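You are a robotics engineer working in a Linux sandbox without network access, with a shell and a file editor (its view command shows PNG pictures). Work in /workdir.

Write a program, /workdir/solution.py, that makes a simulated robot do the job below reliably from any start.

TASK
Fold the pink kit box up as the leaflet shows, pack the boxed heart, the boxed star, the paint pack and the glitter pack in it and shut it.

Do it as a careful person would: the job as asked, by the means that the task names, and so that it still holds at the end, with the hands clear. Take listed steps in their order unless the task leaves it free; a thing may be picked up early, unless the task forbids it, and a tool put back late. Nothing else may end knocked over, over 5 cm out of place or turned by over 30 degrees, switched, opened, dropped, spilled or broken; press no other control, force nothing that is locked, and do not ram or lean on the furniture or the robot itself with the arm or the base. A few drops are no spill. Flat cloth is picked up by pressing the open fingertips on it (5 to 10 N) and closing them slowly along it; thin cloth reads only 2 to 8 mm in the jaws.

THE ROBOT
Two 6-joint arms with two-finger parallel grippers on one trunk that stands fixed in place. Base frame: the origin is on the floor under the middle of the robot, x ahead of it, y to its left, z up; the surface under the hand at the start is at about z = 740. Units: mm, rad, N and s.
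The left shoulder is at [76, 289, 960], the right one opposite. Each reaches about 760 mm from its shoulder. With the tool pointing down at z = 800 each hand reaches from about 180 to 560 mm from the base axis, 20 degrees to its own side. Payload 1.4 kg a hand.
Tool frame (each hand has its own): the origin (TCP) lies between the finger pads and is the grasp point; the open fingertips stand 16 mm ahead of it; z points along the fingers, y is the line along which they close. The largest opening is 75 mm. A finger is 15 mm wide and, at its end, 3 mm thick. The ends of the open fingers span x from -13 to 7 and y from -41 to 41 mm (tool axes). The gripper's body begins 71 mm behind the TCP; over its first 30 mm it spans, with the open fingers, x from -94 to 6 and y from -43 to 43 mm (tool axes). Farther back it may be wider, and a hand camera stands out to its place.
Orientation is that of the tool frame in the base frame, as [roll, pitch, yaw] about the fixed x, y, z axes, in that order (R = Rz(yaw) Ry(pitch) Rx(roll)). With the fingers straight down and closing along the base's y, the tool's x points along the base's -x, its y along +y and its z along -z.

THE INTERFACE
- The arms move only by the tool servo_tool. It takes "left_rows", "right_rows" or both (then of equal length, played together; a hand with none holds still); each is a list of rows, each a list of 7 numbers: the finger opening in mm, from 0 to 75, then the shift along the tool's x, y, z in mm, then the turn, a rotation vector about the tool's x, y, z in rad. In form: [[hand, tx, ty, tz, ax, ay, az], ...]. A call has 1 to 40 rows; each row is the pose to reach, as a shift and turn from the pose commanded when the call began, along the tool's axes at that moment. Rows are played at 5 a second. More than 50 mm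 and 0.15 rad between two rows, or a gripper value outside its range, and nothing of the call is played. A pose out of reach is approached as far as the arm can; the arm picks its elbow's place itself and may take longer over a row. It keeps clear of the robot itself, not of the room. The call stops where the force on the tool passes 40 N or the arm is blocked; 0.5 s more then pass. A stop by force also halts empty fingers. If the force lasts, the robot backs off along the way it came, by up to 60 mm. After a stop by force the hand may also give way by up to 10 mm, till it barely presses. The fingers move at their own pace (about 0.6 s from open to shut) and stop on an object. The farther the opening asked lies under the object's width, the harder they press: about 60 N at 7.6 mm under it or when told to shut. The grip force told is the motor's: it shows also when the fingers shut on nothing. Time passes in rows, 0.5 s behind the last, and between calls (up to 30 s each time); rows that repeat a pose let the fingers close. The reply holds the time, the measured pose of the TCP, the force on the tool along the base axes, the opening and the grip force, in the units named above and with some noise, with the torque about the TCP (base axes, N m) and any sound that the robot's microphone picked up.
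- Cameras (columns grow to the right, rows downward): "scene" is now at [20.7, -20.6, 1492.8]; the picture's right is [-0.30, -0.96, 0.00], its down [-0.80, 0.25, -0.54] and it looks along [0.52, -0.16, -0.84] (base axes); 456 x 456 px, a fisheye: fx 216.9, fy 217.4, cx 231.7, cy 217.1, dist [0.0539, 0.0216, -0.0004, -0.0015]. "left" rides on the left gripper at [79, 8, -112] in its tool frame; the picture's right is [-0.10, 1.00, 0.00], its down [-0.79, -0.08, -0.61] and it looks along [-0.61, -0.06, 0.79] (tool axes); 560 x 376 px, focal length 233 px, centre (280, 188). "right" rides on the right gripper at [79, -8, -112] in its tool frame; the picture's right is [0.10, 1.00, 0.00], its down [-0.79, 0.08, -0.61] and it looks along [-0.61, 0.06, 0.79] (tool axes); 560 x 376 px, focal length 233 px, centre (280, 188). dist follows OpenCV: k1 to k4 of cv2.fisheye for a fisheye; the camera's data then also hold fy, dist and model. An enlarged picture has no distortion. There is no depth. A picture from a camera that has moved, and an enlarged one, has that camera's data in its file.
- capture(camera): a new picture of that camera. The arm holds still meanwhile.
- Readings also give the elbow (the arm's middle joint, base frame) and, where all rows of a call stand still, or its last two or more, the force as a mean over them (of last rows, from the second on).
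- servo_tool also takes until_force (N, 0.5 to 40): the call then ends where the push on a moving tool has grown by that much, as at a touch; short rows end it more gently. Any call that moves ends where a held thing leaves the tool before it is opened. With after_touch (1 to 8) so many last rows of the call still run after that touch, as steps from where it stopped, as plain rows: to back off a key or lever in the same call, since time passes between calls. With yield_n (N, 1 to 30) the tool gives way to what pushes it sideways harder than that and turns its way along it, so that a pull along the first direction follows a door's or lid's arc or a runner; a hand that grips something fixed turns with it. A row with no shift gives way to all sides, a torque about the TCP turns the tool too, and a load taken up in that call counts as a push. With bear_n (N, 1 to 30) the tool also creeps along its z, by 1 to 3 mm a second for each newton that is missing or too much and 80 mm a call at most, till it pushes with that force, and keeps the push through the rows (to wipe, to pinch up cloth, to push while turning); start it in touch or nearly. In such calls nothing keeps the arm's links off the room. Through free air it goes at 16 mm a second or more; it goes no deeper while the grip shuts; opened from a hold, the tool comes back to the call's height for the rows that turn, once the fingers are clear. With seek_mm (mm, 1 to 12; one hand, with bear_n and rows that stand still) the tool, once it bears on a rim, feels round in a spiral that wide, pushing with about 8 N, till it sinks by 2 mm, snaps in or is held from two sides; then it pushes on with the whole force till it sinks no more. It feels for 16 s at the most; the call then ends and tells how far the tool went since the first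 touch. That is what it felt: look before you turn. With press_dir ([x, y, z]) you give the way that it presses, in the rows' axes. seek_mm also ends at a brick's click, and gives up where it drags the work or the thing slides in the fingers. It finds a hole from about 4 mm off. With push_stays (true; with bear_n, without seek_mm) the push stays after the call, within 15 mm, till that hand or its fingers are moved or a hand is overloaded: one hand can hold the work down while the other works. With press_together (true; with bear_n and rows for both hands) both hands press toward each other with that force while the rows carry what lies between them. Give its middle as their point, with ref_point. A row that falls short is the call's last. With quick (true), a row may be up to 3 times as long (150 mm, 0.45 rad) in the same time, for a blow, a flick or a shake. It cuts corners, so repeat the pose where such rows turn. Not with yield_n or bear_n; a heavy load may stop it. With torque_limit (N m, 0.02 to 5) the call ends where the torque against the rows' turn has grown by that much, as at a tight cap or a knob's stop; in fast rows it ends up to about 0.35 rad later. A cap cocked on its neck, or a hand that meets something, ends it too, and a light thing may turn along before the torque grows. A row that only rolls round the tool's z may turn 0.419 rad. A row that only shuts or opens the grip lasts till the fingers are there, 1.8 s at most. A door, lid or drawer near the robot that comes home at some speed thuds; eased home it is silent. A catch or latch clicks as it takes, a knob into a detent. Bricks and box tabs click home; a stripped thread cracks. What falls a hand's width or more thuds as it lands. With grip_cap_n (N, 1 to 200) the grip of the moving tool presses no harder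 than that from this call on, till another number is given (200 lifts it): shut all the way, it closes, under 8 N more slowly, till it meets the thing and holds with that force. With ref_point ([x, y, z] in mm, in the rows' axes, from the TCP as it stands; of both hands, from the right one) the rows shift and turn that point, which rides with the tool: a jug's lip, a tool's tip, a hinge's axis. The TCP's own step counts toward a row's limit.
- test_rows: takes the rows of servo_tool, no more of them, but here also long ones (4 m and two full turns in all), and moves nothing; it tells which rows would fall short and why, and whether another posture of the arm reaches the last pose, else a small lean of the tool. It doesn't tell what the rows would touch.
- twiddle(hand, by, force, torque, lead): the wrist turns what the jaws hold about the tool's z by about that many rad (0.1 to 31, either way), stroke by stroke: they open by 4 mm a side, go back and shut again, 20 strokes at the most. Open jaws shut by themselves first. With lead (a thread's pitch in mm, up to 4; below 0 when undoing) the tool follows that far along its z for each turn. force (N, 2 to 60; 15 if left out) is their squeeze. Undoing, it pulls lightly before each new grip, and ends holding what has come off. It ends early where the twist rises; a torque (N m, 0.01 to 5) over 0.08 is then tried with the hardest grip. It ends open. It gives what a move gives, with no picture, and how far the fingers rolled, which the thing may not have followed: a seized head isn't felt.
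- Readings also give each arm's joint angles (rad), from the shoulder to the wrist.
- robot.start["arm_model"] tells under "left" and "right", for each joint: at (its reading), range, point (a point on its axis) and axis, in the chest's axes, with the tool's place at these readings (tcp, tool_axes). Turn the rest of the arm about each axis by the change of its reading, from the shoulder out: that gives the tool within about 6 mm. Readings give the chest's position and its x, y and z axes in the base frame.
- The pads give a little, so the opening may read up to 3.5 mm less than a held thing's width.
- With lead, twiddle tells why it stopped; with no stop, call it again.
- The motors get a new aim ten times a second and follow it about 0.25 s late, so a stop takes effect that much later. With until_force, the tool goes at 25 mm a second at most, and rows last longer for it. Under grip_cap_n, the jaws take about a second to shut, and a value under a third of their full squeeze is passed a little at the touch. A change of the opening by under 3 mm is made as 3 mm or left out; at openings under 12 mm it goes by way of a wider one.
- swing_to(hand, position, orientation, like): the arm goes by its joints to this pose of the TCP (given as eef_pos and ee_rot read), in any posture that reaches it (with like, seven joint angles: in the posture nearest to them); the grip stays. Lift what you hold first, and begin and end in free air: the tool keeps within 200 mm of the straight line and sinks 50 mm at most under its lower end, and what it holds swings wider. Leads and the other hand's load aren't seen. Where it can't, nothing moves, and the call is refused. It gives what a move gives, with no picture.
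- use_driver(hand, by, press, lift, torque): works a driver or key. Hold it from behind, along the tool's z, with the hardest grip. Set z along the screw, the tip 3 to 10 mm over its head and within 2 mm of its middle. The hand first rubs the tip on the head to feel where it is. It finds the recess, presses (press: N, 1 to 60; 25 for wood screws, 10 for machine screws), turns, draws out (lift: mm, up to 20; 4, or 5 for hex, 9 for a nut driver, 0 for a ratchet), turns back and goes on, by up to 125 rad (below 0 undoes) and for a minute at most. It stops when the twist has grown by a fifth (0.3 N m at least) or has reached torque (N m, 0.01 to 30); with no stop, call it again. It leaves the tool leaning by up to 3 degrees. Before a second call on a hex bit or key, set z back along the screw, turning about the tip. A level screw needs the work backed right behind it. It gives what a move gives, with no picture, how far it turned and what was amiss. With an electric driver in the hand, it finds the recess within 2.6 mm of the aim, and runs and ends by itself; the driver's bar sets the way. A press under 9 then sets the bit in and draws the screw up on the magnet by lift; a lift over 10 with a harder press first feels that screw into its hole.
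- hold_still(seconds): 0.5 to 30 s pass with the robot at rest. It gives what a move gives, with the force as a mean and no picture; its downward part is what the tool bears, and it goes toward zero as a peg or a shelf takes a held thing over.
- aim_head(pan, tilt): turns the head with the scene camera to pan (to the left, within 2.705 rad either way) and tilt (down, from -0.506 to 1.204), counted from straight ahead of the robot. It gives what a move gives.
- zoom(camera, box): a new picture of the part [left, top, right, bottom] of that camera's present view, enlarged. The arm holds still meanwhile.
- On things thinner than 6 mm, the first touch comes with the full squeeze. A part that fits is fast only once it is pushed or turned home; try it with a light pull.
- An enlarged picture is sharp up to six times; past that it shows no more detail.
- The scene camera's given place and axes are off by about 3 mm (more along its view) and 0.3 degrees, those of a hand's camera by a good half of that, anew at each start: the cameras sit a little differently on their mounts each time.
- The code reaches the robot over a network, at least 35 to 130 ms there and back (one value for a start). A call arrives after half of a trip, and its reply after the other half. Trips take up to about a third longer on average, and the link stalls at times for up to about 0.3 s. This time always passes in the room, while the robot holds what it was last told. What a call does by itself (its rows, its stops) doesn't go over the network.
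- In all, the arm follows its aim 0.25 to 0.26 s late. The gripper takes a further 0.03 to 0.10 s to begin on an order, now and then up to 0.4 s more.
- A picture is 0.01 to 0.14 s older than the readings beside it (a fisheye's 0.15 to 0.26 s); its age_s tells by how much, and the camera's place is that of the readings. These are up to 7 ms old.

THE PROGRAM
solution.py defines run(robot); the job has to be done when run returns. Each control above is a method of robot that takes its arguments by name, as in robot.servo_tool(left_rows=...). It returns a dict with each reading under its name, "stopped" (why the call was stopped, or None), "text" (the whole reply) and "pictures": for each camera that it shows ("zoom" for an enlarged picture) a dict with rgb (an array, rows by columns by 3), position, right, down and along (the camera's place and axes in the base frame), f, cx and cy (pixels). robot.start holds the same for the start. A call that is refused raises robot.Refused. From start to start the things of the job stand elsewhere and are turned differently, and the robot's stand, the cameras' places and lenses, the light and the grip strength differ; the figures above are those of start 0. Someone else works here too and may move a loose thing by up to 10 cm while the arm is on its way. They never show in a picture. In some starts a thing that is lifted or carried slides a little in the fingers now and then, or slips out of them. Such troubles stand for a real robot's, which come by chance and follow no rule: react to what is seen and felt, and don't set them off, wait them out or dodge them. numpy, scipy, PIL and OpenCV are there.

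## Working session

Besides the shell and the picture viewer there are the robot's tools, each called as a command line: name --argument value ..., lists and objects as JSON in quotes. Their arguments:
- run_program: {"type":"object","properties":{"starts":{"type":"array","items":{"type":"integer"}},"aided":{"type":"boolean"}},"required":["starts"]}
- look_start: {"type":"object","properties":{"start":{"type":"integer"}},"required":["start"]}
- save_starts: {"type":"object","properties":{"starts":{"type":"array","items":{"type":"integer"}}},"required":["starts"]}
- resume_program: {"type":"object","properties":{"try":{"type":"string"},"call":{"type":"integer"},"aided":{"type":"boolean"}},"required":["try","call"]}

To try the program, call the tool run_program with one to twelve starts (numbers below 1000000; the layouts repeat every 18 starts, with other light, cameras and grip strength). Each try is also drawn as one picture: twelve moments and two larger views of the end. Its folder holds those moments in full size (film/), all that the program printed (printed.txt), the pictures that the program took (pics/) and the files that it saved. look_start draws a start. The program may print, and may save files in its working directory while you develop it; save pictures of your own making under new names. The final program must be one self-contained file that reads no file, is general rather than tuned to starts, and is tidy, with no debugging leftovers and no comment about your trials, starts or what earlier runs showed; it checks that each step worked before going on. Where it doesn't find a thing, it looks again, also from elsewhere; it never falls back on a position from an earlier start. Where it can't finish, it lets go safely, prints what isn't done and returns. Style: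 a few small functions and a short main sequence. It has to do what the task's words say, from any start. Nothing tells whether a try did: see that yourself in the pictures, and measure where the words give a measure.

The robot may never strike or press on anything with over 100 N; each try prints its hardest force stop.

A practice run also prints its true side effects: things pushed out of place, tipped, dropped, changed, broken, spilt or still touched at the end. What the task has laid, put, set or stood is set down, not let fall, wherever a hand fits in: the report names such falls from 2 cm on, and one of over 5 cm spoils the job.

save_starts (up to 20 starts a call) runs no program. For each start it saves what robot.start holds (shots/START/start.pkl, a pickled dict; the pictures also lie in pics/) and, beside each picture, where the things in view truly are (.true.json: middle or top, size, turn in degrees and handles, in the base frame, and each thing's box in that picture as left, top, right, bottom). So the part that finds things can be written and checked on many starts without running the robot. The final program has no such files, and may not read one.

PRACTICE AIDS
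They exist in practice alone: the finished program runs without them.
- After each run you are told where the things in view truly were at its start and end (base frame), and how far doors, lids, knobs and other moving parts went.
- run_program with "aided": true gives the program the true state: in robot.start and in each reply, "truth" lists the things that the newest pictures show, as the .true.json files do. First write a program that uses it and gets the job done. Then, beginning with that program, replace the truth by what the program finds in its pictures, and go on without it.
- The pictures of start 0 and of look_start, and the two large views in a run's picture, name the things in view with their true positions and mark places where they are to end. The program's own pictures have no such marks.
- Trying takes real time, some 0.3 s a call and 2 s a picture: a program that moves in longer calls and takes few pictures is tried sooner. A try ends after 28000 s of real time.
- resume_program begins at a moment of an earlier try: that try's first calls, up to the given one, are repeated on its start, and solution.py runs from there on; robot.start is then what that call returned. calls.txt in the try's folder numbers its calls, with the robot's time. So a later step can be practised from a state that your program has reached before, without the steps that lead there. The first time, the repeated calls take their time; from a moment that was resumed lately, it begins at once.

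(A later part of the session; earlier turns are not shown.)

run_program --starts '[1024,1025,1026,1027,1028,1029,1030,1031,1032,1033,1034,1037]'

```text
start 1024: the program ran to its end; ended at 1249 s after 490 calls; force stops 0; side effects: none; picture: runs/065_start1024/film.png
truly, at the start (base frame, mm): pink kit box middle [409.0, 42.0, 741.0], turned -105.0 degrees; boxed heart middle [553.0, 237.0, 748.0], turned -28.0 degrees; pink kit box inside top [410.0, 42.0, 743.0], turned -105.0 degrees; boxed star middle [434.0, 252.0, 748.0], turned 8.0 degrees; paint pack middle [598.0, -223.0, 748.0], turned 0.0 degrees; glitter pack middle [496.0, -169.0, 748.0], turned -29.0 degrees; pink kit box left front ear middle [353.0, 170.0, 741.0], turned to -0.0 degrees (shut 90.0, open 0.0); pink kit box left side middle [437.0, 148.0, 741.0], turned to 0.0 degrees (shut 90.0, open 0.0); pink kit box front wall middle [327.0, 64.0, 741.0], turned to -0.0 degrees (shut 90.0, open 0.0); pink kit box wall top middle [302.0, 71.0, 741.0], turned to -0.0 degrees (shut 90.0, open 0.0); pink kit box inner wall middle [278.0, 77.0, 741.0], turned to -0.0 degrees (shut 90.0, open 0.0); pink kit box left back ear middle [518.0, 126.0, 741.0], turned to 0.0 degrees (shut 90.0, open 0.0); pink kit box back wall middle [490.0, 20.0, 741.0], turned to -0.0 degrees (shut 90.0, open 0.0); end wall middle [338.0, -630.0, 762.0], turned -87.0 degrees; pink kit box right front ear middle [297.0, -41.0, 741.0], turned to -0.0 degrees (shut 90.0, open 0.0); pink kit box right side middle [380.0, -63.0, 741.0], turned to 0.0 degrees (shut 90.0, open 0.0)
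truly, at the end (base frame, mm): pink kit box middle [361.0, -13.0, 741.0], turned 178.0 degrees; pink kit box inside top [361.0, -15.0, 743.0], turned 178.0 degrees; boxed star middle [324.0, -36.0, 751.0], turned 179.0 degrees; end wall middle [338.0, -630.0, 762.0], turned -87.0 degrees; pink kit box back wall middle [359.0, -76.0, 764.0], turned to 87.3 degrees (shut 90.0, open 0.0); pink kit box wall top middle [363.0, 45.0, 787.0], turned to 88.7 degrees (shut 90.0, open 0.0); end wall middle [408.0, -630.0, 762.0], turned -93.0 degrees; pink kit box front wall middle [363.0, 49.0, 764.0], turned to 89.3 degrees (shut 90.0, open 0.0); pink kit box inner wall middle [363.0, 41.0, 765.0], turned to 90.4 degrees (shut 90.0, open 0.0); pink kit box lid flap middle [363.0, 37.0, 767.0], turned to 86.1 degrees (shut 90.0, open 0.0); pink kit box lid middle [361.0, -20.0, 786.0], turned to 93.5 degrees (shut 90.0, open 0.0); pink kit box right lid wing middle [281.0, -16.0, 769.0], turned to 96.0 degrees (shut 90.0, open 0.0); long wall middle [488.0, -615.0, 762.0], turned -92.0 degrees; pink kit box right side middle [275.0, -11.0, 764.0], turned to 89.5 degrees (shut 90.0, open 0.0); pink kit box left lid wing middle [441.0, -20.0, 769.0], turned to 98.2 degrees (shut 90.0, open 0.0); pink kit box left side middle [448.0, -16.0, 764.0], turned to 89.3 degrees (shut 90.0, open 0.0)
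truly, parts that move: pink kit box left front ear turns from 90 (shut) to 0 (open) degrees: -0 at the start, -7.9 to 144.2 on the way, 89.6 at the end; pink kit box left side turns from 90 (shut) to 0 (open) degrees: 0 at the start, 0 to 138.2 on the way, 89.3 at the end; pink kit box front wall turns from 90 (shut) to 0 (open) degrees: -0 at the start, -2.1 to 90.6 on the way, 89.3 at the end; pink kit box wall top turns from 90 (shut) to 0 (open) degrees: -0 at the start, -0.3 to 95.5 on the way, 88.7 at the end; pink kit box inner wall turns from 90 (shut) to 0 (open) degrees: -0 at the start, -0.2 to 109.1 on the way, 90.4 at the end; pink kit box left back ear turns from 90 (shut) to 0 (open) degrees: 0 at the start, -7.8 to 144.7 on the way, 89.3 at the end; pink kit box back wall turns from 90 (shut) to 0 (open) degrees: -0 at the start, -2.6 to 90.6 on the way, 87.3 at the end; pink kit box right front ear turns from 90 (shut) to 0 (open) degrees: -0 at the start, -10.1 to 144.7 on the way, 89.6 at the end
The box is folded, packed and shut.

start 1025: the program ran to its end; ended at 1314 s after 519 calls; force stops 2, the hardest at 48 N; side effects: none; picture: runs/065_start1025/film.png
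truly, at the start (base frame, mm): pink kit box middle [426.0, 76.0, 741.0], turned -97.0 degrees; boxed heart middle [515.0, 393.0, 748.0], turned -154.0 degrees; pink kit box inside top [428.0, 76.0, 743.0], turned -97.0 degrees; boxed star middle [603.0, 285.0, 748.0], turned 173.0 degrees; paint pack middle [332.0, -235.0, 748.0], turned 28.0 degrees; glitter pack middle [459.0, -212.0, 748.0], turned 72.0 degrees; pink kit box right front ear middle [327.0, -23.0, 741.0], turned to -0.0 degrees (shut 90.0, open 0.0); pink kit box right side middle [414.0, -33.0, 741.0], turned to 0.0 degrees (shut 90.0, open 0.0); pink kit box inner wall middle [291.0, 91.0, 741.0], turned to 0.0 degrees (shut 90.0, open 0.0); pink kit box wall top middle [317.0, 88.0, 741.0], turned to -0.0 degrees (shut 90.0, open 0.0); pink kit box front wall middle [342.0, 85.0, 741.0], turned to -0.0 degrees (shut 90.0, open 0.0); pink kit box right back ear middle [497.0, -42.0, 741.0], turned to 0.0 degrees (shut 90.0, open 0.0); pink kit box back wall middle [510.0, 66.0, 741.0], turned to -0.0 degrees (shut 90.0, open 0.0); pink kit box left front ear middle [352.0, 194.0, 741.0], turned to -0.0 degrees (shut 90.0, open 0.0); pink kit box left side middle [439.0, 184.0, 741.0], turned to 0.0 degrees (shut 90.0, open 0.0); pink kit box right lid wing middle [580.0, -41.0, 741.0], turned to 0.0 degrees (shut 90.0, open 0.0)
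truly, at the end (base frame, mm): pink kit box middle [373.0, -12.0, 741.0], turned -180.0 degrees; pink kit box inside top [373.0, -14.0, 743.0], turned -180.0 degrees; boxed star middle [338.0, -40.0, 751.0], turned 1.0 degrees; end wall middle [338.0, -630.0, 762.0], turned -87.0 degrees; pink kit box back wall middle [374.0, -75.0, 764.0], turned to 87.3 degrees (shut 90.0, open 0.0); pink kit box wall top middle [373.0, 46.0, 787.0], turned to 89.2 degrees (shut 90.0, open 0.0); end wall middle [408.0, -630.0, 762.0], turned -93.0 degrees; pink kit box front wall middle [373.0, 50.0, 764.0], turned to 89.3 degrees (shut 90.0, open 0.0); pink kit box inner wall middle [373.0, 42.0, 764.0], turned to 89.9 degrees (shut 90.0, open 0.0); pink kit box lid flap middle [373.0, 38.0, 767.0], turned to 86.2 degrees (shut 90.0, open 0.0); long wall middle [488.0, -615.0, 762.0], turned -92.0 degrees; pink kit box lid middle [373.0, -19.0, 786.0], turned to 93.3 degrees (shut 90.0, open 0.0); pink kit box right lid wing middle [293.0, -17.0, 769.0], turned to 94.9 degrees (shut 90.0, open 0.0); pink kit box right side middle [287.0, -13.0, 764.0], turned to 89.7 degrees (shut 90.0, open 0.0); pink kit box left lid wing middle [453.0, -16.0, 769.0], turned to 97.6 degrees (shut 90.0, open 0.0); long wall middle [558.0, -615.0, 762.0], turned -88.0 degrees
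truly, parts that move: pink kit box right front ear turns from 90 (shut) to 0 (open) degrees: -0 at the start, -0.1 to 144.6 on the way, 89.6 at the end; pink kit box right side turns from 90 (shut) to 0 (open) degrees: 0 at the start, 0 to 133.3 on the way, 89.7 at the end; pink kit box inner wall turns from 90 (shut) to 0 (open) degrees: 0 at the start, 0 to 108.9 on the way, 89.9 at the end; pink kit box wall top turns from 90 (shut) to 0 (open) degrees: -0 at the start, -0.3 to 91.5 on the way, 89.2 at the end; pink kit box front wall turns from 90 (shut) to 0 (open) degrees: -0 at the start, -3.9 to 90.9 on the way, 89.3 at the end; pink kit box right back ear turns from 90 (shut) to 0 (open) degrees: 0 at the start, -0.1 to 143.7 on the way, 89.4 at the end; pink kit box back wall turns from 90 (shut) to 0 (open) degrees: -0 at the start, -3.7 to 90.6 on the way, 87.3 at the end; pink kit box left front ear turns from 90 (shut) to 0 (open) degrees: -0 at the start, -3.8 to 144.5 on the way, 89.6 at the end
Trouble while folding the side: a move was stopped: stopped in row 22 (right hand): the force on the tool passed its limit at 40 N (the readings are from after the stop); the commanded pose is now the measured one.
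Trouble while folding the side: a move was stopped: stopped in row 1 (right hand): the force on the tool passed its limit at 48 N (the readings are from after the stop); the commanded pose is now the measured one.
The box is folded, packed and shut.

start 1026: the program ran to its end; ended at 1155 s after 448 calls; force stops 1, the hardest at 40 N; side effects: none; picture: runs/065_start1026/film.png
truly, at the start (base frame, mm): pink kit box middle [411.0, 4.0, 741.0], turned 71.0 degrees; boxed heart middle [322.0, 235.0, 748.0], turned -110.0 degrees; pink kit box inside top [409.0, 4.0, 743.0], turned 71.0 degrees; boxed star middle [510.0, 234.0, 748.0], turned -174.0 degrees; paint pack middle [509.0, -190.0, 748.0], turned 133.0 degrees; glitter pack middle [289.0, -423.0, 748.0], turned -175.0 degrees; pink kit box right back ear middle [368.0, 134.0, 741.0], turned to 0.0 degrees (shut 90.0, open 0.0); pink kit box right lid wing middle [287.0, 151.0, 741.0], turned to 0.0 degrees (shut 90.0, open 0.0); pink kit box right side middle [447.0, 107.0, 741.0], turned to 0.0 degrees (shut 90.0, open 0.0); pink kit box back wall middle [331.0, 31.0, 741.0], turned to -0.0 degrees (shut 90.0, open 0.0); pink kit box lid middle [257.0, 58.0, 741.0], turned to -0.0 degrees (shut 90.0, open 0.0); pink kit box left back ear middle [296.0, -72.0, 741.0], turned to 0.0 degrees (shut 90.0, open 0.0); pink kit box left side middle [375.0, -99.0, 741.0], turned to 0.0 degrees (shut 90.0, open 0.0); pink kit box lid flap middle [187.0, 82.0, 741.0], turned to 0.0 degrees (shut 90.0, open 0.0); pink kit box left lid wing middle [222.0, -35.0, 741.0], turned to 0.0 degrees (shut 90.0, open 0.0); pink kit box right front ear middle [529.0, 78.0, 741.0], turned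 to -0.0 degrees (shut 90.0, open 0.0)
truly, at the end (base frame, mm): pink kit box middle [366.0, -3.0, 741.0], turned 173.0 degrees; pink kit box inside top [366.0, -4.0, 743.0], turned 173.0 degrees; boxed star middle [330.0, -27.0, 751.0], turned -7.0 degrees; pink kit box wall top middle [373.0, 55.0, 787.0], turned to 89.9 degrees (shut 90.0, open 0.0); pink kit box back wall middle [359.0, -65.0, 764.0], turned to 87.3 degrees (shut 90.0, open 0.0); pink kit box front wall middle [374.0, 59.0, 764.0], turned to 89.3 degrees (shut 90.0, open 0.0); pink kit box inner wall middle [373.0, 52.0, 764.0], turned to 89.2 degrees (shut 90.0, open 0.0); pink kit box lid flap middle [372.0, 47.0, 766.0], turned to 85.9 degrees (shut 90.0, open 0.0); pink kit box right side middle [281.0, 8.0, 764.0], turned to 90.0 degrees (shut 90.0, open 0.0); pink kit box lid middle [366.0, -10.0, 785.0], turned to 93.7 degrees (shut 90.0, open 0.0); pink kit box right lid wing middle [286.0, 2.0, 769.0], turned to 95.4 degrees (shut 90.0, open 0.0); pink kit box left lid wing middle [445.0, -17.0, 769.0], turned to 98.7 degrees (shut 90.0, open 0.0); end wall middle [308.0, -730.0, 762.0], turned -93.0 degrees; long wall middle [388.0, -715.0, 762.0], turned -92.0 degrees; pink kit box left side middle [453.0, -13.0, 764.0], turned to 89.3 degrees (shut 90.0, open 0.0); end wall middle [238.0, -730.0, 762.0], turned -87.0 degrees
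truly, parts that move: pink kit box right back ear turns from 90 (shut) to 0 (open) degrees: 0 at the start, -1.8 to 144.5 on the way, 89.4 at the end; pink kit box right lid wing turns from 90 (shut) to 0 (open) degrees: 0 at the start, 0 to 159.7 on the way, 95.4 at the end; pink kit box right side turns from 90 (shut) to 0 (open) degrees: 0 at the start, 0 to 135.2 on the way, 90 at the end; pink kit box back wall turns from 90 (shut) to 0 (open) degrees: -0 at the start, -3.4 to 90.6 on the way, 87.3 at the end; pink kit box lid turns from 90 (shut) to 0 (open) degrees: -0 at the start, -0.2 to 93.7 on the way, 93.7 at the end; pink kit box left back ear turns from 90 (shut) to 0 (open) degrees: 0 at the start, -9.9 to 145.5 on the way, 89.3 at the end; pink kit box left side turns from 90 (shut) to 0 (open) degrees: 0 at the start, 0 to 139.2 on the way, 89.3 at the end; pink kit box lid flap turns from 90 (shut) to 0 (open) degrees: 0 at the start, 0 to 116.8 on the way, 85.9 at the end
Trouble while folding the side: a move was stopped: stopped in row 1 (left hand): the force on the tool passed its limit at 40 N (the readings are from after the stop); the commanded pose is now the measured one.
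The box is folded, packed and shut.

start 1027: the program ran to its end; ended at 1182 s after 469 calls; force stops 0; side effects: none; picture: runs/065_start1027/film.png
truly, at the start (base frame, mm): pink kit box middle [414.0, -51.0, 741.0], turned 54.0 degrees; boxed heart middle [556.0, 202.0, 748.0], turned -63.0 degrees; pink kit box inside top [413.0, -50.0, 743.0], turned 54.0 degrees; boxed star middle [399.0, 227.0, 748.0], turned -178.0 degrees; paint pack middle [433.0, -296.0, 748.0], turned 114.0 degrees; glitter pack middle [567.0, -229.0, 748.0], turned 44.0 degrees; pink kit box right lid wing middle [337.0, 126.0, 741.0], turned to 0.0 degrees (shut 90.0, open 0.0); pink kit box lid middle [282.0, 45.0, 741.0], turned to -0.0 degrees (shut 90.0, open 0.0); pink kit box right back ear middle [410.0, 86.0, 741.0], turned to 0.0 degrees (shut 90.0, open 0.0); pink kit box back wall middle [346.0, -1.0, 741.0], turned to -0.0 degrees (shut 90.0, open 0.0); pink kit box lid flap middle [222.0, 88.0, 741.0], turned to -0.0 degrees (shut 90.0, open 0.0); pink kit box left lid wing middle [222.0, -33.0, 741.0], turned to 0.0 degrees (shut 90.0, open 0.0); pink kit box right side middle [478.0, 38.0, 741.0], turned to -0.0 degrees (shut 90.0, open 0.0); pink kit box left back ear middle [283.0, -90.0, 741.0], turned to 0.0 degrees (shut 90.0, open 0.0); pink kit box left side middle [350.0, -139.0, 741.0], turned to 0.0 degrees (shut 90.0, open 0.0); pink kit box front wall middle [483.0, -100.0, 741.0], turned to -0.0 degrees (shut 90.0, open 0.0)
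truly, at the end (base frame, mm): pink kit box middle [367.0, 0.0, 741.0], turned 174.0 degrees; pink kit box inside top [367.0, -2.0, 743.0], turned 174.0 degrees; boxed star middle [332.0, -19.0, 751.0], turned -6.0 degrees; pink kit box wall top middle [373.0, 58.0, 787.0], turned to 89.7 degrees (shut 90.0, open 0.0); pink kit box back wall middle [361.0, -63.0, 764.0], turned to 87.2 degrees (shut 90.0, open 0.0); pink kit box front wall middle [374.0, 61.0, 764.0], turned to 89.3 degrees (shut 90.0, open 0.0); pink kit box inner wall middle [373.0, 54.0, 764.0], turned to 89.4 degrees (shut 90.0, open 0.0); pink kit box lid flap middle [373.0, 50.0, 767.0], turned to 86.2 degrees (shut 90.0, open 0.0); pink kit box lid middle [367.0, -7.0, 786.0], turned to 93.3 degrees (shut 90.0, open 0.0); pink kit box right side middle [281.0, 9.0, 764.0], turned to 89.6 degrees (shut 90.0, open 0.0); pink kit box right lid wing middle [286.0, 3.0, 769.0], turned to 93.1 degrees (shut 90.0, open 0.0); pink kit box left lid wing middle [446.0, -13.0, 769.0], turned to 96.8 degrees (shut 90.0, open 0.0); pink kit box left side middle [454.0, -9.0, 764.0], turned to 89.3 degrees (shut 90.0, open 0.0)
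truly, parts that move: pink kit box right lid wing turns from 90 (shut) to 0 (open) degrees: 0 at the start, 0 to 156.1 on the way, 93.1 at the end; pink kit box lid turns from 90 (shut) to 0 (open) degrees: -0 at the start, -0.2 to 93.3 on the way, 93.3 at the end; pink kit box right back ear turns from 90 (shut) to 0 (open) degrees: 0 at the start, -2.9 to 144.3 on the way, 89.4 at the end; pink kit box back wall turns from 90 (shut) to 0 (open) degrees: -0 at the start, -3.3 to 90.6 on the way, 87.2 at the end; pink kit box lid flap turns from 90 (shut) to 0 (open) degrees: -0 at the start, -0 to 113.4 on the way, 86.2 at the end; pink kit box left lid wing turns from 90 (shut) to 0 (open) degrees: 0 at the start, 0 to 162.1 on the way, 96.8 at the end; pink kit box right side turns from 90 (shut) to 0 (open) degrees: -0 at the start, -0 to 135.9 on the way, 89.6 at the end; pink kit box left back ear turns from 90 (shut) to 0 (open) degrees: 0 at the start, -9 to 144.2 on the way, 89.3 at the end
Trouble while moving the paint pack aside: the item is not in the fingers.
The box is folded, packed and shut.

start 1028: the program ran to its end; ended at 215 s after 139 calls; force stops 0; side effects: none; picture: runs/065_start1028/film.png
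truly, at the start (base frame, mm): pink kit box middle [438.0, -60.0, 741.0], turned -93.0 degrees; boxed heart middle [400.0, 140.0, 748.0], turned 15.0 degrees; pink kit box inside top [439.0, -60.0, 743.0], turned -93.0 degrees; boxed star middle [581.0, 243.0, 748.0], turned -26.0 degrees; paint pack middle [323.0, -294.0, 748.0], turned 126.0 degrees; glitter pack middle [513.0, -271.0, 748.0], turned 54.0 degrees; pink kit box left front ear middle [357.0, 54.0, 741.0], turned to -0.0 degrees (shut 90.0, open 0.0); pink kit box left side middle [444.0, 49.0, 741.0], turned to 0.0 degrees (shut 90.0, open 0.0); pink kit box inner wall middle [302.0, -52.0, 741.0], turned to 0.0 degrees (shut 90.0, open 0.0); pink kit box wall top middle [328.0, -53.0, 741.0], turned to -0.0 degrees (shut 90.0, open 0.0); pink kit box front wall middle [353.0, -55.0, 741.0], turned to -0.0 degrees (shut 90.0, open 0.0); pink kit box right front ear middle [345.0, -163.0, 741.0], turned to -0.0 degrees (shut 90.0, open 0.0); pink kit box left back ear middle [528.0, 44.0, 741.0], turned to 0.0 degrees (shut 90.0, open 0.0); pink kit box right side middle [431.0, -169.0, 741.0], turned to 0.0 degrees (shut 90.0, open 0.0); pink kit box back wall middle [522.0, -65.0, 741.0], turned to -0.0 degrees (shut 90.0, open 0.0); pink kit box left lid wing middle [609.0, 29.0, 741.0], turned to 0.0 degrees (shut 90.0, open 0.0)
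truly, at the end (base frame, mm): pink kit box middle [438.0, -60.0, 741.0], turned -93.0 degrees; boxed heart middle [401.0, 277.0, 748.0], turned 0.0 degrees; pink kit box inside top [439.0, -60.0, 743.0], turned -93.0 degrees; boxed star middle [634.0, 302.0, 748.0], turned -24.0 degrees; paint pack middle [301.0, -383.0, 748.0], turned -180.0 degrees; glitter pack middle [503.0, -361.0, 748.0], turned 1.0 degrees; pink kit box right front ear middle [345.0, -163.0, 741.0], turned to -0.0 degrees (shut 90.0, open 0.0); pink kit box right side middle [431.0, -169.0, 741.0], turned to 0.0 degrees (shut 90.0, open 0.0); pink kit box right back ear middle [515.0, -173.0, 741.0], turned to 0.0 degrees (shut 90.0, open 0.0); pink kit box left front ear middle [357.0, 54.0, 741.0], turned to -0.0 degrees (shut 90.0, open 0.0); pink kit box inner wall middle [302.0, -52.0, 741.0], turned to 0.0 degrees (shut 90.0, open 0.0); pink kit box wall top middle [328.0, -53.0, 741.0], turned to -0.0 degrees (shut 90.0, open 0.0); pink kit box front wall middle [353.0, -55.0, 741.0], turned to -0.0 degrees (shut 90.0, open 0.0); pink kit box left side middle [444.0, 49.0, 741.0], turned to 0.0 degrees (shut 90.0, open 0.0); end wall middle [338.0, -730.0, 762.0], turned -87.0 degrees; pink kit box right lid wing middle [597.0, -168.0, 741.0], turned to 0.0 degrees (shut 90.0, open 0.0)
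truly, parts that move: pink kit box left front ear turns from 90 (shut) to 0 (open) degrees: -0 at the start, -0 to -0 on the way, -0 at the end; pink kit box left side turns from 90 (shut) to 0 (open) degrees: 0 at the start, 0 to 0 on the way, 0 at the end; pink kit box inner wall turns from 90 (shut) to 0 (open) degrees: 0 at the start, 0 to 0 on the way, 0 at the end; pink kit box wall top turns from 90 (shut) to 0 (open) degrees: -0 at the start, -0 to -0 on the way, -0 at the end; pink kit box front wall turns from 90 (shut) to 0 (open) degrees: -0 at the start, -0 to -0 on the way, -0 at the end; pink kit box right front ear turns from 90 (shut) to 0 (open) degrees: -0 at the start, -0 to -0 on the way, -0 at the end; pink kit box left back ear turns from 90 (shut) to 0 (open) degrees: 0 at the start, 0 to 0 on the way, 0 at the end; pink kit box right side turns from 90 (shut) to 0 (open) degrees: 0 at the start, 0 to 0 on the way, 0 at the end
Trouble while moving the boxed star aside: the item is not in the fingers.
Trouble while moving the boxed star aside: the boxed star is gone.
Trouble while moving the boxed star aside: the boxed star is gone.
Trouble while moving the boxed star aside: the boxed star is gone.
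Trouble while moving the boxed star aside: the boxed star is gone.
Trouble while making room: moving the boxed star aside did not work.
Not done: making room, folding the sides, folding the ears, locking the front wall, folding the lid, packing the kit, shutting the box.

start 1029: the program ran to its end; ended at 1338 s after 533 calls; force stops 0; side effects: none; picture: runs/065_start1029/film.png
truly, at the start (base frame, mm): pink kit box middle [470.0, 31.0, 741.0], turned -100.0 degrees; boxed heart middle [357.0, 209.0, 748.0], turned 54.0 degrees; pink kit box inside top [472.0, 30.0, 743.0], turned -100.0 degrees; boxed star middle [522.0, 324.0, 748.0], turned -94.0 degrees; paint pack middle [374.0, -143.0, 748.0], turned -27.0 degrees; glitter pack middle [480.0, -254.0, 748.0], turned -73.0 degrees; pink kit box right front ear middle [365.0, -61.0, 741.0], turned to -0.0 degrees (shut 90.0, open 0.0); pink kit box right side middle [451.0, -77.0, 741.0], turned to 0.0 degrees (shut 90.0, open 0.0); pink kit box inner wall middle [337.0, 55.0, 741.0], turned to 0.0 degrees (shut 90.0, open 0.0); pink kit box wall top middle [362.0, 50.0, 741.0], turned to -0.0 degrees (shut 90.0, open 0.0); pink kit box front wall middle [387.0, 46.0, 741.0], turned to -0.0 degrees (shut 90.0, open 0.0); pink kit box left front ear middle [404.0, 153.0, 741.0], turned to -0.0 degrees (shut 90.0, open 0.0); pink kit box right back ear middle [533.0, -91.0, 741.0], turned to 0.0 degrees (shut 90.0, open 0.0); pink kit box left side middle [489.0, 138.0, 741.0], turned to 0.0 degrees (shut 90.0, open 0.0); pink kit box back wall middle [553.0, 16.0, 741.0], turned to -0.0 degrees (shut 90.0, open 0.0); pink kit box right lid wing middle [616.0, -96.0, 741.0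], turned to 0.0 degrees (shut 90.0, open 0.0)
truly, at the end (base frame, mm): pink kit box middle [367.0, 0.0, 741.0], turned 178.0 degrees; pink kit box inside top [367.0, -2.0, 743.0], turned 178.0 degrees; boxed star middle [332.0, -23.0, 751.0], turned 177.0 degrees; end wall middle [388.0, -580.0, 762.0], turned -87.0 degrees; pink kit box wall top middle [369.0, 58.0, 787.0], turned to 89.3 degrees (shut 90.0, open 0.0); end wall middle [458.0, -580.0, 762.0], turned -93.0 degrees; pink kit box front wall middle [369.0, 62.0, 764.0], turned to 89.3 degrees (shut 90.0, open 0.0); pink kit box inner wall middle [369.0, 54.0, 764.0], turned to 89.8 degrees (shut 90.0, open 0.0); pink kit box back wall middle [365.0, -63.0, 764.0], turned to 87.3 degrees (shut 90.0, open 0.0); pink kit box lid flap middle [369.0, 50.0, 767.0], turned to 86.1 degrees (shut 90.0, open 0.0); long wall middle [538.0, -565.0, 762.0], turned -92.0 degrees; pink kit box lid middle [367.0, -7.0, 786.0], turned to 93.5 degrees (shut 90.0, open 0.0); pink kit box right side middle [281.0, 2.0, 764.0], turned to 90.4 degrees (shut 90.0, open 0.0); pink kit box right lid wing middle [286.0, -3.0, 769.0], turned to 94.9 degrees (shut 90.0, open 0.0); pink kit box left lid wing middle [447.0, -7.0, 769.0], turned to 97.5 degrees (shut 90.0, open 0.0); pink kit box left side middle [454.0, -3.0, 764.0], turned to 89.3 degrees (shut 90.0, open 0.0)
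truly, parts that move: pink kit box right front ear turns from 90 (shut) to 0 (open) degrees: -0 at the start, -0 to 145.5 on the way, 89.6 at the end; pink kit box right side turns from 90 (shut) to 0 (open) degrees: 0 at the start, 0 to 130.1 on the way, 90.4 at the end; pink kit box inner wall turns from 90 (shut) to 0 (open) degrees: 0 at the start, 0 to 107.9 on the way, 89.8 at the end; pink kit box wall top turns from 90 (shut) to 0 (open) degrees: -0 at the start, -0.2 to 95.7 on the way, 89.3 at the end; pink kit box front wall turns from 90 (shut) to 0 (open) degrees: -0 at the start, -2.4 to 97.5 on the way, 89.3 at the end; pink kit box left front ear turns from 90 (shut) to 0 (open) degrees: -0 at the start, -6.9 to 143.8 on the way, 89.6 at the end; pink kit box right back ear turns from 90 (shut) to 0 (open) degrees: 0 at the start, 0 to 143.7 on the way, 89.4 at the end; pink kit box left side turns from 90 (shut) to 0 (open) degrees: 0 at the start, 0 to 137.7 on the way, 89.3 at the end
Trouble while locking the front wall: the ears are in the inner wall's way.
The box is folded, packed and shut.

start 1030: the program ran to its end; ended at 1287 s after 509 calls; force stops 0; side effects: none; picture: runs/065_start1030/film.png
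truly, at the start (base frame, mm): pink kit box middle [358.0, -7.0, 741.0], turned -111.0 degrees; boxed heart middle [407.0, 271.0, 748.0], turned 132.0 degrees; pink kit box inside top [359.0, -7.0, 743.0], turned -111.0 degrees; boxed star middle [493.0, 189.0, 748.0], turned 17.0 degrees; paint pack middle [323.0, -271.0, 748.0], turned -113.0 degrees; glitter pack middle [476.0, -257.0, 748.0], turned 99.0 degrees; pink kit box right side middle [318.0, -108.0, 741.0], turned to 0.0 degrees (shut 90.0, open 0.0); pink kit box left front ear middle [316.0, 126.0, 741.0], turned to -0.0 degrees (shut 90.0, open 0.0); pink kit box right back ear middle [396.0, -138.0, 741.0], turned to 0.0 degrees (shut 90.0, open 0.0); pink kit box left side middle [397.0, 95.0, 741.0], turned to 0.0 degrees (shut 90.0, open 0.0); pink kit box right front ear middle [237.0, -77.0, 741.0], turned to -0.0 degrees (shut 90.0, open 0.0); pink kit box back wall middle [436.0, -37.0, 741.0], turned to -0.0 degrees (shut 90.0, open 0.0); pink kit box left back ear middle [475.0, 65.0, 741.0], turned to 0.0 degrees (shut 90.0, open 0.0); pink kit box front wall middle [279.0, 24.0, 741.0], turned to -0.0 degrees (shut 90.0, open 0.0); pink kit box right lid wing middle [477.0, -159.0, 741.0], turned to 0.0 degrees (shut 90.0, open 0.0); pink kit box wall top middle [255.0, 33.0, 741.0], turned to -0.0 degrees (shut 90.0, open 0.0)
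truly, at the end (base frame, mm): pink kit box middle [369.0, 3.0, 741.0], turned 178.0 degrees; pink kit box inside top [369.0, 1.0, 743.0], turned 178.0 degrees; boxed star middle [334.0, -17.0, 751.0], turned 178.0 degrees; pink kit box wall top middle [371.0, 62.0, 787.0], turned to 89.0 degrees (shut 90.0, open 0.0); pink kit box back wall middle [367.0, -59.0, 764.0], turned to 87.4 degrees (shut 90.0, open 0.0); pink kit box front wall middle [371.0, 65.0, 764.0], turned to 89.3 degrees (shut 90.0, open 0.0); pink kit box inner wall middle [371.0, 58.0, 764.0], turned to 90.1 degrees (shut 90.0, open 0.0); pink kit box lid flap middle [371.0, 53.0, 763.0], turned to 84.3 degrees (shut 90.0, open 0.0); end wall middle [288.0, -680.0, 762.0], turned -87.0 degrees; pink kit box lid middle [369.0, -4.0, 784.0], turned to 95.3 degrees (shut 90.0, open 0.0); pink kit box right lid wing middle [289.0, 0.0, 767.0], turned to 96.4 degrees (shut 90.0, open 0.0); end wall middle [358.0, -680.0, 762.0], turned -93.0 degrees; pink kit box right side middle [283.0, 6.0, 764.0], turned to 89.7 degrees (shut 90.0, open 0.0); long wall middle [438.0, -665.0, 762.0], turned -92.0 degrees; pink kit box left lid wing middle [449.0, -4.0, 767.0], turned to 96.6 degrees (shut 90.0, open 0.0)
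truly, parts that move: pink kit box right side turns from 90 (shut) to 0 (open) degrees: 0 at the start, 0 to 128.8 on the way, 89.7 at the end; pink kit box left front ear turns from 90 (shut) to 0 (open) degrees: -0 at the start, -1.3 to 143.9 on the way, 89.6 at the end; pink kit box right back ear turns from 90 (shut) to 0 (open) degrees: 0 at the start, 0 to 145 on the way, 89.4 at the end; pink kit box left side turns from 90 (shut) to 0 (open) degrees: 0 at the start, 0 to 134.9 on the way, 89.1 at the end; pink kit box right front ear turns from 90 (shut) to 0 (open) degrees: -0 at the start, -0.1 to 144.3 on the way, 89.6 at the end; pink kit box back wall turns from 90 (shut) to 0 (open) degrees: -0 at the start, -3.1 to 90.6 on the way, 87.4 at the end; pink kit box left back ear turns from 90 (shut) to 0 (open) degrees: 0 at the start, -1.3 to 144.4 on the way, 89.4 at the end; pink kit box front wall turns from 90 (shut) to 0 (open) degrees: -0 at the start, -2.6 to 97.7 on the way, 89.3 at the end
Trouble while locking the front wall: the ears are in the inner wall's way.
The box is folded, packed and shut.

start 1031: the program ran to its end; ended at 1198 s after 485 calls; force stops 2, the hardest at 40 N; side effects: none; picture: runs/065_start1031/film.png
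truly, at the start (base frame, mm): pink kit box middle [397.0, 1.0, 741.0], turned -113.0 degrees; boxed heart middle [320.0, 213.0, 748.0], turned -135.0 degrees; pink kit box inside top [398.0, 1.0, 743.0], turned -113.0 degrees; boxed star middle [518.0, 233.0, 748.0], turned 160.0 degrees; paint pack middle [404.0, -342.0, 748.0], turned -115.0 degrees; glitter pack middle [447.0, -269.0, 748.0], turned -167.0 degrees; pink kit box right side middle [353.0, -99.0, 741.0], turned to 0.0 degrees (shut 90.0, open 0.0); pink kit box right front ear middle [274.0, -64.0, 741.0], turned to -0.0 degrees (shut 90.0, open 0.0); pink kit box right back ear middle [430.0, -132.0, 741.0], turned to 0.0 degrees (shut 90.0, open 0.0); pink kit box left front ear middle [360.0, 136.0, 741.0], turned to -0.0 degrees (shut 90.0, open 0.0); pink kit box wall top middle [295.0, 45.0, 741.0], turned to -0.0 degrees (shut 90.0, open 0.0); pink kit box inner wall middle [272.0, 55.0, 741.0], turned to 0.0 degrees (shut 90.0, open 0.0); pink kit box front wall middle [319.0, 35.0, 741.0], turned to -0.0 degrees (shut 90.0, open 0.0); pink kit box left side middle [440.0, 101.0, 741.0], turned to 0.0 degrees (shut 90.0, open 0.0); pink kit box back wall middle [474.0, -32.0, 741.0], turned to -0.0 degrees (shut 90.0, open 0.0); pink kit box right lid wing middle [509.0, -155.0, 741.0], turned to 0.0 degrees (shut 90.0, open 0.0)
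truly, at the end (base frame, mm): pink kit box middle [358.0, -1.0, 741.0], turned 178.0 degrees; pink kit box inside top [358.0, -3.0, 743.0], turned 178.0 degrees; boxed star middle [323.0, -22.0, 751.0], turned 0.0 degrees; pink kit box wall top middle [360.0, 58.0, 787.0], turned to 88.7 degrees (shut 90.0, open 0.0); pink kit box back wall middle [356.0, -64.0, 764.0], turned to 87.4 degrees (shut 90.0, open 0.0); pink kit box front wall middle [360.0, 61.0, 764.0], turned to 89.3 degrees (shut 90.0, open 0.0); pink kit box inner wall middle [360.0, 54.0, 765.0], turned to 90.4 degrees (shut 90.0, open 0.0); pink kit box lid flap middle [359.0, 49.0, 762.0], turned to 84.0 degrees (shut 90.0, open 0.0); pink kit box lid middle [357.0, -8.0, 783.0], turned to 95.6 degrees (shut 90.0, open 0.0); end wall middle [288.0, -680.0, 762.0], turned -87.0 degrees; pink kit box right lid wing middle [277.0, -3.0, 767.0], turned to 95.8 degrees (shut 90.0, open 0.0); end wall middle [358.0, -680.0, 762.0], turned -93.0 degrees; pink kit box right side middle [271.0, 2.0, 764.0], turned to 90.2 degrees (shut 90.0, open 0.0); long wall middle [438.0, -665.0, 762.0], turned -92.0 degrees; pink kit box left side middle [444.0, -4.0, 764.0], turned to 89.7 degrees (shut 90.0, open 0.0)
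truly, parts that move: pink kit box right side turns from 90 (shut) to 0 (open) degrees: 0 at the start, 0 to 137.5 on the way, 90.2 at the end; pink kit box right front ear turns from 90 (shut) to 0 (open) degrees: -0 at the start, -6.4 to 144.4 on the way, 89.6 at the end; pink kit box right back ear turns from 90 (shut) to 0 (open) degrees: 0 at the start, -6.4 to 144.5 on the way, 89.4 at the end; pink kit box left front ear turns from 90 (shut) to 0 (open) degrees: -0 at the start, -9.7 to 143.8 on the way, 89.6 at the end; pink kit box wall top turns from 90 (shut) to 0 (open) degrees: -0 at the start, -0.2 to 96.5 on the way, 88.7 at the end; pink kit box inner wall turns from 90 (shut) to 0 (open) degrees: 0 at the start, 0 to 109.5 on the way, 90.4 at the end; pink kit box front wall turns from 90 (shut) to 0 (open) degrees: -0 at the start, -1.1 to 90.7 on the way, 89.3 at the end; pink kit box left side turns from 90 (shut) to 0 (open) degrees: 0 at the start, 0 to 139.1 on the way, 89.7 at the end
Trouble while folding the front ear: a move was stopped: stopped in row 9 (right hand): the force on the tool passed its limit at 40 N (the readings are from after the stop); the commanded pose is now the measured one.
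The box is folded, packed and shut.

start 1032: the program ran to its end; ended at 1194 s after 478 calls; force stops 0; side effects: none; picture: runs/065_start1032/film.png
truly, at the start (base frame, mm): pink kit box middle [460.0, -73.0, 741.0], turned -88.0 degrees; boxed heart middle [310.0, 177.0, 748.0], turned -89.0 degrees; pink kit box inside top [461.0, -73.0, 743.0], turned -88.0 degrees; boxed star middle [546.0, 181.0, 748.0], turned -75.0 degrees; paint pack middle [542.0, -310.0, 748.0], turned 114.0 degrees; glitter pack middle [516.0, -237.0, 748.0], turned 14.0 degrees; end wall middle [338.0, -680.0, 762.0], turned -87.0 degrees; pink kit box left front ear middle [370.0, 34.0, 741.0], turned to -0.0 degrees (shut 90.0, open 0.0); end wall middle [408.0, -680.0, 762.0], turned -93.0 degrees; pink kit box inner wall middle [324.0, -76.0, 741.0], turned to 0.0 degrees (shut 90.0, open 0.0); pink kit box wall top middle [350.0, -76.0, 741.0], turned to -0.0 degrees (shut 90.0, open 0.0); pink kit box front wall middle [375.0, -75.0, 741.0], turned to -0.0 degrees (shut 90.0, open 0.0); pink kit box left side middle [457.0, 37.0, 741.0], turned to 0.0 degrees (shut 90.0, open 0.0); long wall middle [488.0, -665.0, 762.0], turned -92.0 degrees; long wall middle [558.0, -665.0, 762.0], turned -88.0 degrees; pink kit box right front ear middle [376.0, -184.0, 741.0], turned to -0.0 degrees (shut 90.0, open 0.0)
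truly, at the end (base frame, mm): pink kit box middle [371.0, 6.0, 741.0], turned -174.0 degrees; pink kit box inside top [371.0, 4.0, 743.0], turned -174.0 degrees; boxed star middle [339.0, -22.0, 751.0], turned -173.0 degrees; pink kit box wall top middle [365.0, 64.0, 787.0], turned to 88.7 degrees (shut 90.0, open 0.0); pink kit box front wall middle [364.0, 67.0, 764.0], turned to 89.3 degrees (shut 90.0, open 0.0); pink kit box inner wall middle [365.0, 60.0, 765.0], turned to 90.4 degrees (shut 90.0, open 0.0); pink kit box lid flap middle [365.0, 56.0, 767.0], turned to 86.1 degrees (shut 90.0, open 0.0); pink kit box back wall middle [378.0, -56.0, 764.0], turned to 87.3 degrees (shut 90.0, open 0.0); pink kit box right lid wing middle [292.0, -7.0, 769.0], turned to 97.5 degrees (shut 90.0, open 0.0); end wall middle [338.0, -680.0, 762.0], turned -87.0 degrees; pink kit box right side middle [285.0, -3.0, 764.0], turned to 90.0 degrees (shut 90.0, open 0.0); pink kit box lid middle [372.0, -1.0, 786.0], turned to 93.5 degrees (shut 90.0, open 0.0); end wall middle [408.0, -680.0, 762.0], turned -93.0 degrees; pink kit box left lid wing middle [451.0, 10.0, 769.0], turned to 96.6 degrees (shut 90.0, open 0.0); pink kit box left side middle [457.0, 15.0, 764.0], turned to 89.3 degrees (shut 90.0, open 0.0); long wall middle [488.0, -665.0, 762.0], turned -92.0 degrees
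truly, parts that move: pink kit box left front ear turns from 90 (shut) to 0 (open) degrees: -0 at the start, -0.1 to 144.1 on the way, 89.6 at the end; pink kit box inner wall turns from 90 (shut) to 0 (open) degrees: 0 at the start, 0 to 108.6 on the way, 90.4 at the end; pink kit box wall top turns from 90 (shut) to 0 (open) degrees: -0 at the start, -0.3 to 95.5 on the way, 88.7 at the end; pink kit box front wall turns from 90 (shut) to 0 (open) degrees: -0 at the start, -1.3 to 90.7 on the way, 89.3 at the end; pink kit box left side turns from 90 (shut) to 0 (open) degrees: 0 at the start, 0 to 127.9 on the way, 89.3 at the end; pink kit box right front ear turns from 90 (shut) to 0 (open) degrees: -0 at the start, -9.4 to 144.5 on the way, 89.6 at the end; pink kit box right side turns from 90 (shut) to 0 (open) degrees: 0 at the start, 0 to 138.9 on the way, 90 at the end; pink kit box right back ear turns from 90 (shut) to 0 (open) degrees: 0 at the start, -9.4 to 144.2 on the way, 89.4 at the end
The box is folded, packed and shut.

start 1033: the program ran to its end; ended at 1201 s after 496 calls; force stops 1, the hardest at 40 N; side effects: none; picture: runs/065_start1033/film.png
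truly, at the start (base frame, mm): pink kit box middle [349.0, 5.0, 741.0], turned -72.0 degrees; boxed heart middle [342.0, 224.0, 748.0], turned 146.0 degrees; pink kit box inside top [351.0, 5.0, 743.0], turned -72.0 degrees; boxed star middle [548.0, 237.0, 748.0], turned -160.0 degrees; paint pack middle [495.0, -176.0, 748.0], turned -37.0 degrees; glitter pack middle [409.0, -179.0, 748.0], turned -180.0 degrees; end wall middle [288.0, -630.0, 762.0], turned -87.0 degrees; end wall middle [358.0, -630.0, 762.0], turned -93.0 degrees; long wall middle [438.0, -615.0, 762.0], turned -92.0 degrees; long wall middle [508.0, -615.0, 762.0], turned -88.0 degrees; pink kit box right front ear middle [299.0, -126.0, 741.0], turned to -0.0 degrees (shut 90.0, open 0.0); pink kit box right side middle [382.0, -99.0, 741.0], turned to 0.0 degrees (shut 90.0, open 0.0)
truly, at the end (base frame, mm): pink kit box middle [358.0, 4.0, 741.0], turned 178.0 degrees; pink kit box inside top [358.0, 2.0, 743.0], turned 178.0 degrees; boxed star middle [322.0, -17.0, 751.0], turned -2.0 degrees; end wall middle [288.0, -630.0, 762.0], turned -87.0 degrees; pink kit box wall top middle [361.0, 62.0, 787.0], turned to 89.2 degrees (shut 90.0, open 0.0); end wall middle [358.0, -630.0, 762.0], turned -93.0 degrees; pink kit box front wall middle [361.0, 66.0, 764.0], turned to 89.3 degrees (shut 90.0, open 0.0); pink kit box inner wall middle [361.0, 59.0, 764.0], turned to 89.9 degrees (shut 90.0, open 0.0); pink kit box right back ear middle [295.0, -52.0, 764.0], turned to 89.4 degrees (shut 90.0, open 0.0); pink kit box back wall middle [356.0, -59.0, 764.0], turned to 87.3 degrees (shut 90.0, open 0.0); pink kit box lid flap middle [361.0, 54.0, 766.0], turned to 85.6 degrees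 (shut 90.0, open 0.0); long wall middle [438.0, -615.0, 762.0], turned -92.0 degrees; pink kit box right side middle [272.0, 8.0, 764.0], turned to 90.0 degrees (shut 90.0, open 0.0); pink kit box right lid wing middle [278.0, 3.0, 769.0], turned to 97.4 degrees (shut 90.0, open 0.0); pink kit box lid middle [358.0, -3.0, 785.0], turned to 93.9 degrees (shut 90.0, open 0.0); long wall middle [508.0, -615.0, 762.0], turned -88.0 degrees
truly, parts that move: pink kit box right front ear turns from 90 (shut) to 0 (open) degrees: -0 at the start, -5 to 144.5 on the way, 89.6 at the end; pink kit box right side turns from 90 (shut) to 0 (open) degrees: 0 at the start, 0 to 136.9 on the way, 90 at the end; pink kit box left back ear turns from 90 (shut) to 0 (open) degrees: 0 at the start, -14.1 to 144.4 on the way, 89.4 at the end; pink kit box left side turns from 90 (shut) to 0 (open) degrees: 0 at the start, 0 to 141.2 on the way, 89.2 at the end; pink kit box left front ear turns from 90 (shut) to 0 (open) degrees: -0 at the start, -14.1 to 143.9 on the way, 89.6 at the end; pink kit box left lid wing turns from 90 (shut) to 0 (open) degrees: 0 at the start, 0 to 162.6 on the way, 97.5 at the end; pink kit box inner wall turns from 90 (shut) to 0 (open) degrees: -0 at the start, -0 to 108.5 on the way, 89.9 at the end; pink kit box back wall turns from 90 (shut) to 0 (open) degrees: -0 at the start, -3.3 to 90.6 on the way, 87.3 at the end
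The box is folded, packed and shut.

start 1034: the program ran to its end; ended at 1172 s after 476 calls; force stops 0; side effects: none; picture: runs/065_start1034/film.png
truly, at the start (base frame, mm): pink kit box middle [373.0, 9.0, 741.0], turned -87.0 degrees; boxed heart middle [361.0, 209.0, 748.0], turned 75.0 degrees; pink kit box inside top [375.0, 9.0, 743.0], turned -87.0 degrees; boxed star middle [572.0, 210.0, 748.0], turned -112.0 degrees; paint pack middle [297.0, -260.0, 748.0], turned 64.0 degrees; glitter pack middle [399.0, -236.0, 748.0], turned -81.0 degrees; pink kit box left front ear middle [281.0, 113.0, 741.0], turned to -0.0 degrees (shut 90.0, open 0.0); pink kit box left side middle [368.0, 118.0, 741.0], turned to 0.0 degrees (shut 90.0, open 0.0); pink kit box right side middle [379.0, -100.0, 741.0], turned to 0.0 degrees (shut 90.0, open 0.0); pink kit box right front ear middle [292.0, -105.0, 741.0], turned to -0.0 degrees (shut 90.0, open 0.0); pink kit box front wall middle [289.0, 4.0, 741.0], turned to -0.0 degrees (shut 90.0, open 0.0); pink kit box wall top middle [263.0, 3.0, 741.0], turned to -0.0 degrees (shut 90.0, open 0.0); pink kit box inner wall middle [238.0, 2.0, 741.0], turned to 0.0 degrees (shut 90.0, open 0.0); pink kit box left back ear middle [451.0, 122.0, 741.0], turned to 0.0 degrees (shut 90.0, open 0.0); pink kit box right back ear middle [463.0, -96.0, 741.0], turned to 0.0 degrees (shut 90.0, open 0.0); pink kit box back wall middle [458.0, 13.0, 741.0], turned to -0.0 degrees (shut 90.0, open 0.0)
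truly, at the end (base frame, mm): pink kit box middle [364.0, -5.0, 741.0], turned 179.0 degrees; pink kit box inside top [364.0, -7.0, 743.0], turned 179.0 degrees; boxed star middle [327.0, -32.0, 751.0], turned -1.0 degrees; pink kit box wall top middle [365.0, 53.0, 787.0], turned to 89.3 degrees (shut 90.0, open 0.0); pink kit box front wall middle [365.0, 56.0, 764.0], turned to 89.3 degrees (shut 90.0, open 0.0); pink kit box back wall middle [363.0, -68.0, 764.0], turned to 87.4 degrees (shut 90.0, open 0.0); pink kit box inner wall middle [365.0, 49.0, 764.0], turned to 89.8 degrees (shut 90.0, open 0.0); pink kit box lid flap middle [365.0, 45.0, 764.0], turned to 85.0 degrees (shut 90.0, open 0.0); end wall middle [288.0, -680.0, 762.0], turned -87.0 degrees; end wall middle [358.0, -680.0, 762.0], turned -93.0 degrees; pink kit box lid middle [364.0, -12.0, 784.0], turned to 94.6 degrees (shut 90.0, open 0.0); pink kit box right lid wing middle [283.0, -9.0, 768.0], turned to 94.3 degrees (shut 90.0, open 0.0); pink kit box right side middle [277.0, -3.0, 764.0], turned to 89.5 degrees (shut 90.0, open 0.0); long wall middle [438.0, -665.0, 762.0], turned -92.0 degrees; long wall middle [508.0, -665.0, 762.0], turned -88.0 degrees
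truly, parts that move: pink kit box left front ear turns from 90 (shut) to 0 (open) degrees: -0 at the start, -10.6 to 144.6 on the way, 89.6 at the end; pink kit box left side turns from 90 (shut) to 0 (open) degrees: 0 at the start, 0 to 139.5 on the way, 89.3 at the end; pink kit box right side turns from 90 (shut) to 0 (open) degrees: 0 at the start, 0 to 130.6 on the way, 89.5 at the end; pink kit box right front ear turns from 90 (shut) to 0 (open) degrees: -0 at the start, -0 to 144.3 on the way, 89.6 at the end; pink kit box front wall turns from 90 (shut) to 0 (open) degrees: -0 at the start, -1.9 to 94.4 on the way, 89.3 at the end; pink kit box wall top turns from 90 (shut) to 0 (open) degrees: -0 at the start, -0.3 to 97.7 on the way, 89.3 at the end; pink kit box inner wall turns from 90 (shut) to 0 (open) degrees: 0 at the start, 0 to 108.6 on the way, 89.8 at the end; pink kit box left back ear turns from 90 (shut) to 0 (open) degrees: 0 at the start, -10.6 to 144.4 on the way, 89.4 at the end
Trouble while packing the boxed star: the fingers do not get round the boxed star.
The box is folded, packed and shut.

start 1037: the program ran to its end; ended at 1122 s after 445 calls; force stops 1, the hardest at 40 N; side effects: none; picture: runs/065_start1037/film.png
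truly, at the start (base frame, mm): pink kit box middle [408.0, -2.0, 741.0], turned -127.0 degrees; boxed heart middle [246.0, 257.0, 748.0], turned -73.0 degrees; pink kit box inside top [409.0, -3.0, 743.0], turned -127.0 degrees; boxed star middle [471.0, 282.0, 748.0], turned 9.0 degrees; paint pack middle [491.0, -351.0, 748.0], turned -104.0 degrees; glitter pack middle [348.0, -369.0, 748.0], turned 136.0 degrees; pink kit box right back ear middle [409.0, -139.0, 741.0], turned to 0.0 degrees (shut 90.0, open 0.0); pink kit box right lid wing middle [481.0, -180.0, 741.0], turned to 0.0 degrees (shut 90.0, open 0.0); pink kit box inner wall middle [299.0, 80.0, 741.0], turned to 0.0 degrees (shut 90.0, open 0.0); pink kit box right side middle [342.0, -89.0, 741.0], turned to 0.0 degrees (shut 90.0, open 0.0); pink kit box wall top middle [320.0, 65.0, 741.0], turned to -0.0 degrees (shut 90.0, open 0.0); pink kit box front wall middle [341.0, 49.0, 741.0], turned to -0.0 degrees (shut 90.0, open 0.0); pink kit box right front ear middle [273.0, -36.0, 741.0], turned to -0.0 degrees (shut 90.0, open 0.0); pink kit box back wall middle [475.0, -52.0, 741.0], turned to -0.0 degrees (shut 90.0, open 0.0); pink kit box lid middle [538.0, -100.0, 741.0], turned to -0.0 degrees (shut 90.0, open 0.0); pink kit box left front ear middle [404.0, 138.0, 741.0], turned to -0.0 degrees (shut 90.0, open 0.0)
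truly, at the end (base frame, mm): pink kit box middle [370.0, 2.0, 741.0], turned 179.0 degrees; boxed star middle [335.0, -21.0, 751.0], turned 178.0 degrees; pink kit box wall top middle [371.0, 60.0, 787.0], turned to 89.9 degrees (shut 90.0, open 0.0); pink kit box front wall middle [371.0, 64.0, 764.0], turned to 89.3 degrees (shut 90.0, open 0.0); pink kit box back wall middle [370.0, -61.0, 764.0], turned to 87.2 degrees (shut 90.0, open 0.0); pink kit box inner wall middle [371.0, 57.0, 764.0], turned to 89.2 degrees (shut 90.0, open 0.0); pink kit box lid flap middle [371.0, 52.0, 769.0], turned to 86.9 degrees (shut 90.0, open 0.0); end wall middle [288.0, -680.0, 762.0], turned -87.0 degrees; pink kit box lid middle [370.0, -5.0, 787.0], turned to 92.6 degrees (shut 90.0, open 0.0); end wall middle [358.0, -680.0, 762.0], turned -93.0 degrees; pink kit box right side middle [284.0, 3.0, 764.0], turned to 89.7 degrees (shut 90.0, open 0.0); pink kit box right lid wing middle [290.0, -2.0, 770.0], turned to 94.1 degrees (shut 90.0, open 0.0); long wall middle [438.0, -665.0, 762.0], turned -92.0 degrees; pink kit box left lid wing middle [450.0, -3.0, 770.0], turned to 97.7 degrees (shut 90.0, open 0.0); pink kit box left side middle [457.0, 1.0, 764.0], turned to 89.2 degrees (shut 90.0, open 0.0)
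truly, parts that move: pink kit box right back ear turns from 90 (shut) to 0 (open) degrees: 0 at the start, -10.1 to 144.4 on the way, 89.4 at the end; pink kit box right lid wing turns from 90 (shut) to 0 (open) degrees: 0 at the start, 0 to 157.8 on the way, 94.1 at the end; pink kit box inner wall turns from 90 (shut) to 0 (open) degrees: 0 at the start, 0 to 108.4 on the way, 89.2 at the end; pink kit box right side turns from 90 (shut) to 0 (open) degrees: 0 at the start, 0 to 139.3 on the way, 89.7 at the end; pink kit box wall top turns from 90 (shut) to 0 (open) degrees: -0 at the start, -0.3 to 96.5 on the way, 89.9 at the end; pink kit box front wall turns from 90 (shut) to 0 (open) degrees: -0 at the start, -1.1 to 90.7 on the way, 89.3 at the end; pink kit box right front ear turns from 90 (shut) to 0 (open) degrees: -0 at the start, -10.1 to 144.6 on the way, 89.6 at the end; pink kit box back wall turns from 90 (shut) to 0 (open) degrees: -0 at the start, -2.5 to 90.6 on the way, 87.2 at the end
Trouble while folding the side: a move was stopped: stopped in row 21 (left hand): the force on the tool passed its limit at 40 N (the readings are from after the stop); the commanded pose is now the measured one.
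Trouble while packing the paint pack: the fingers do not get round the paint pack.
The box is folded, packed and shut.
```

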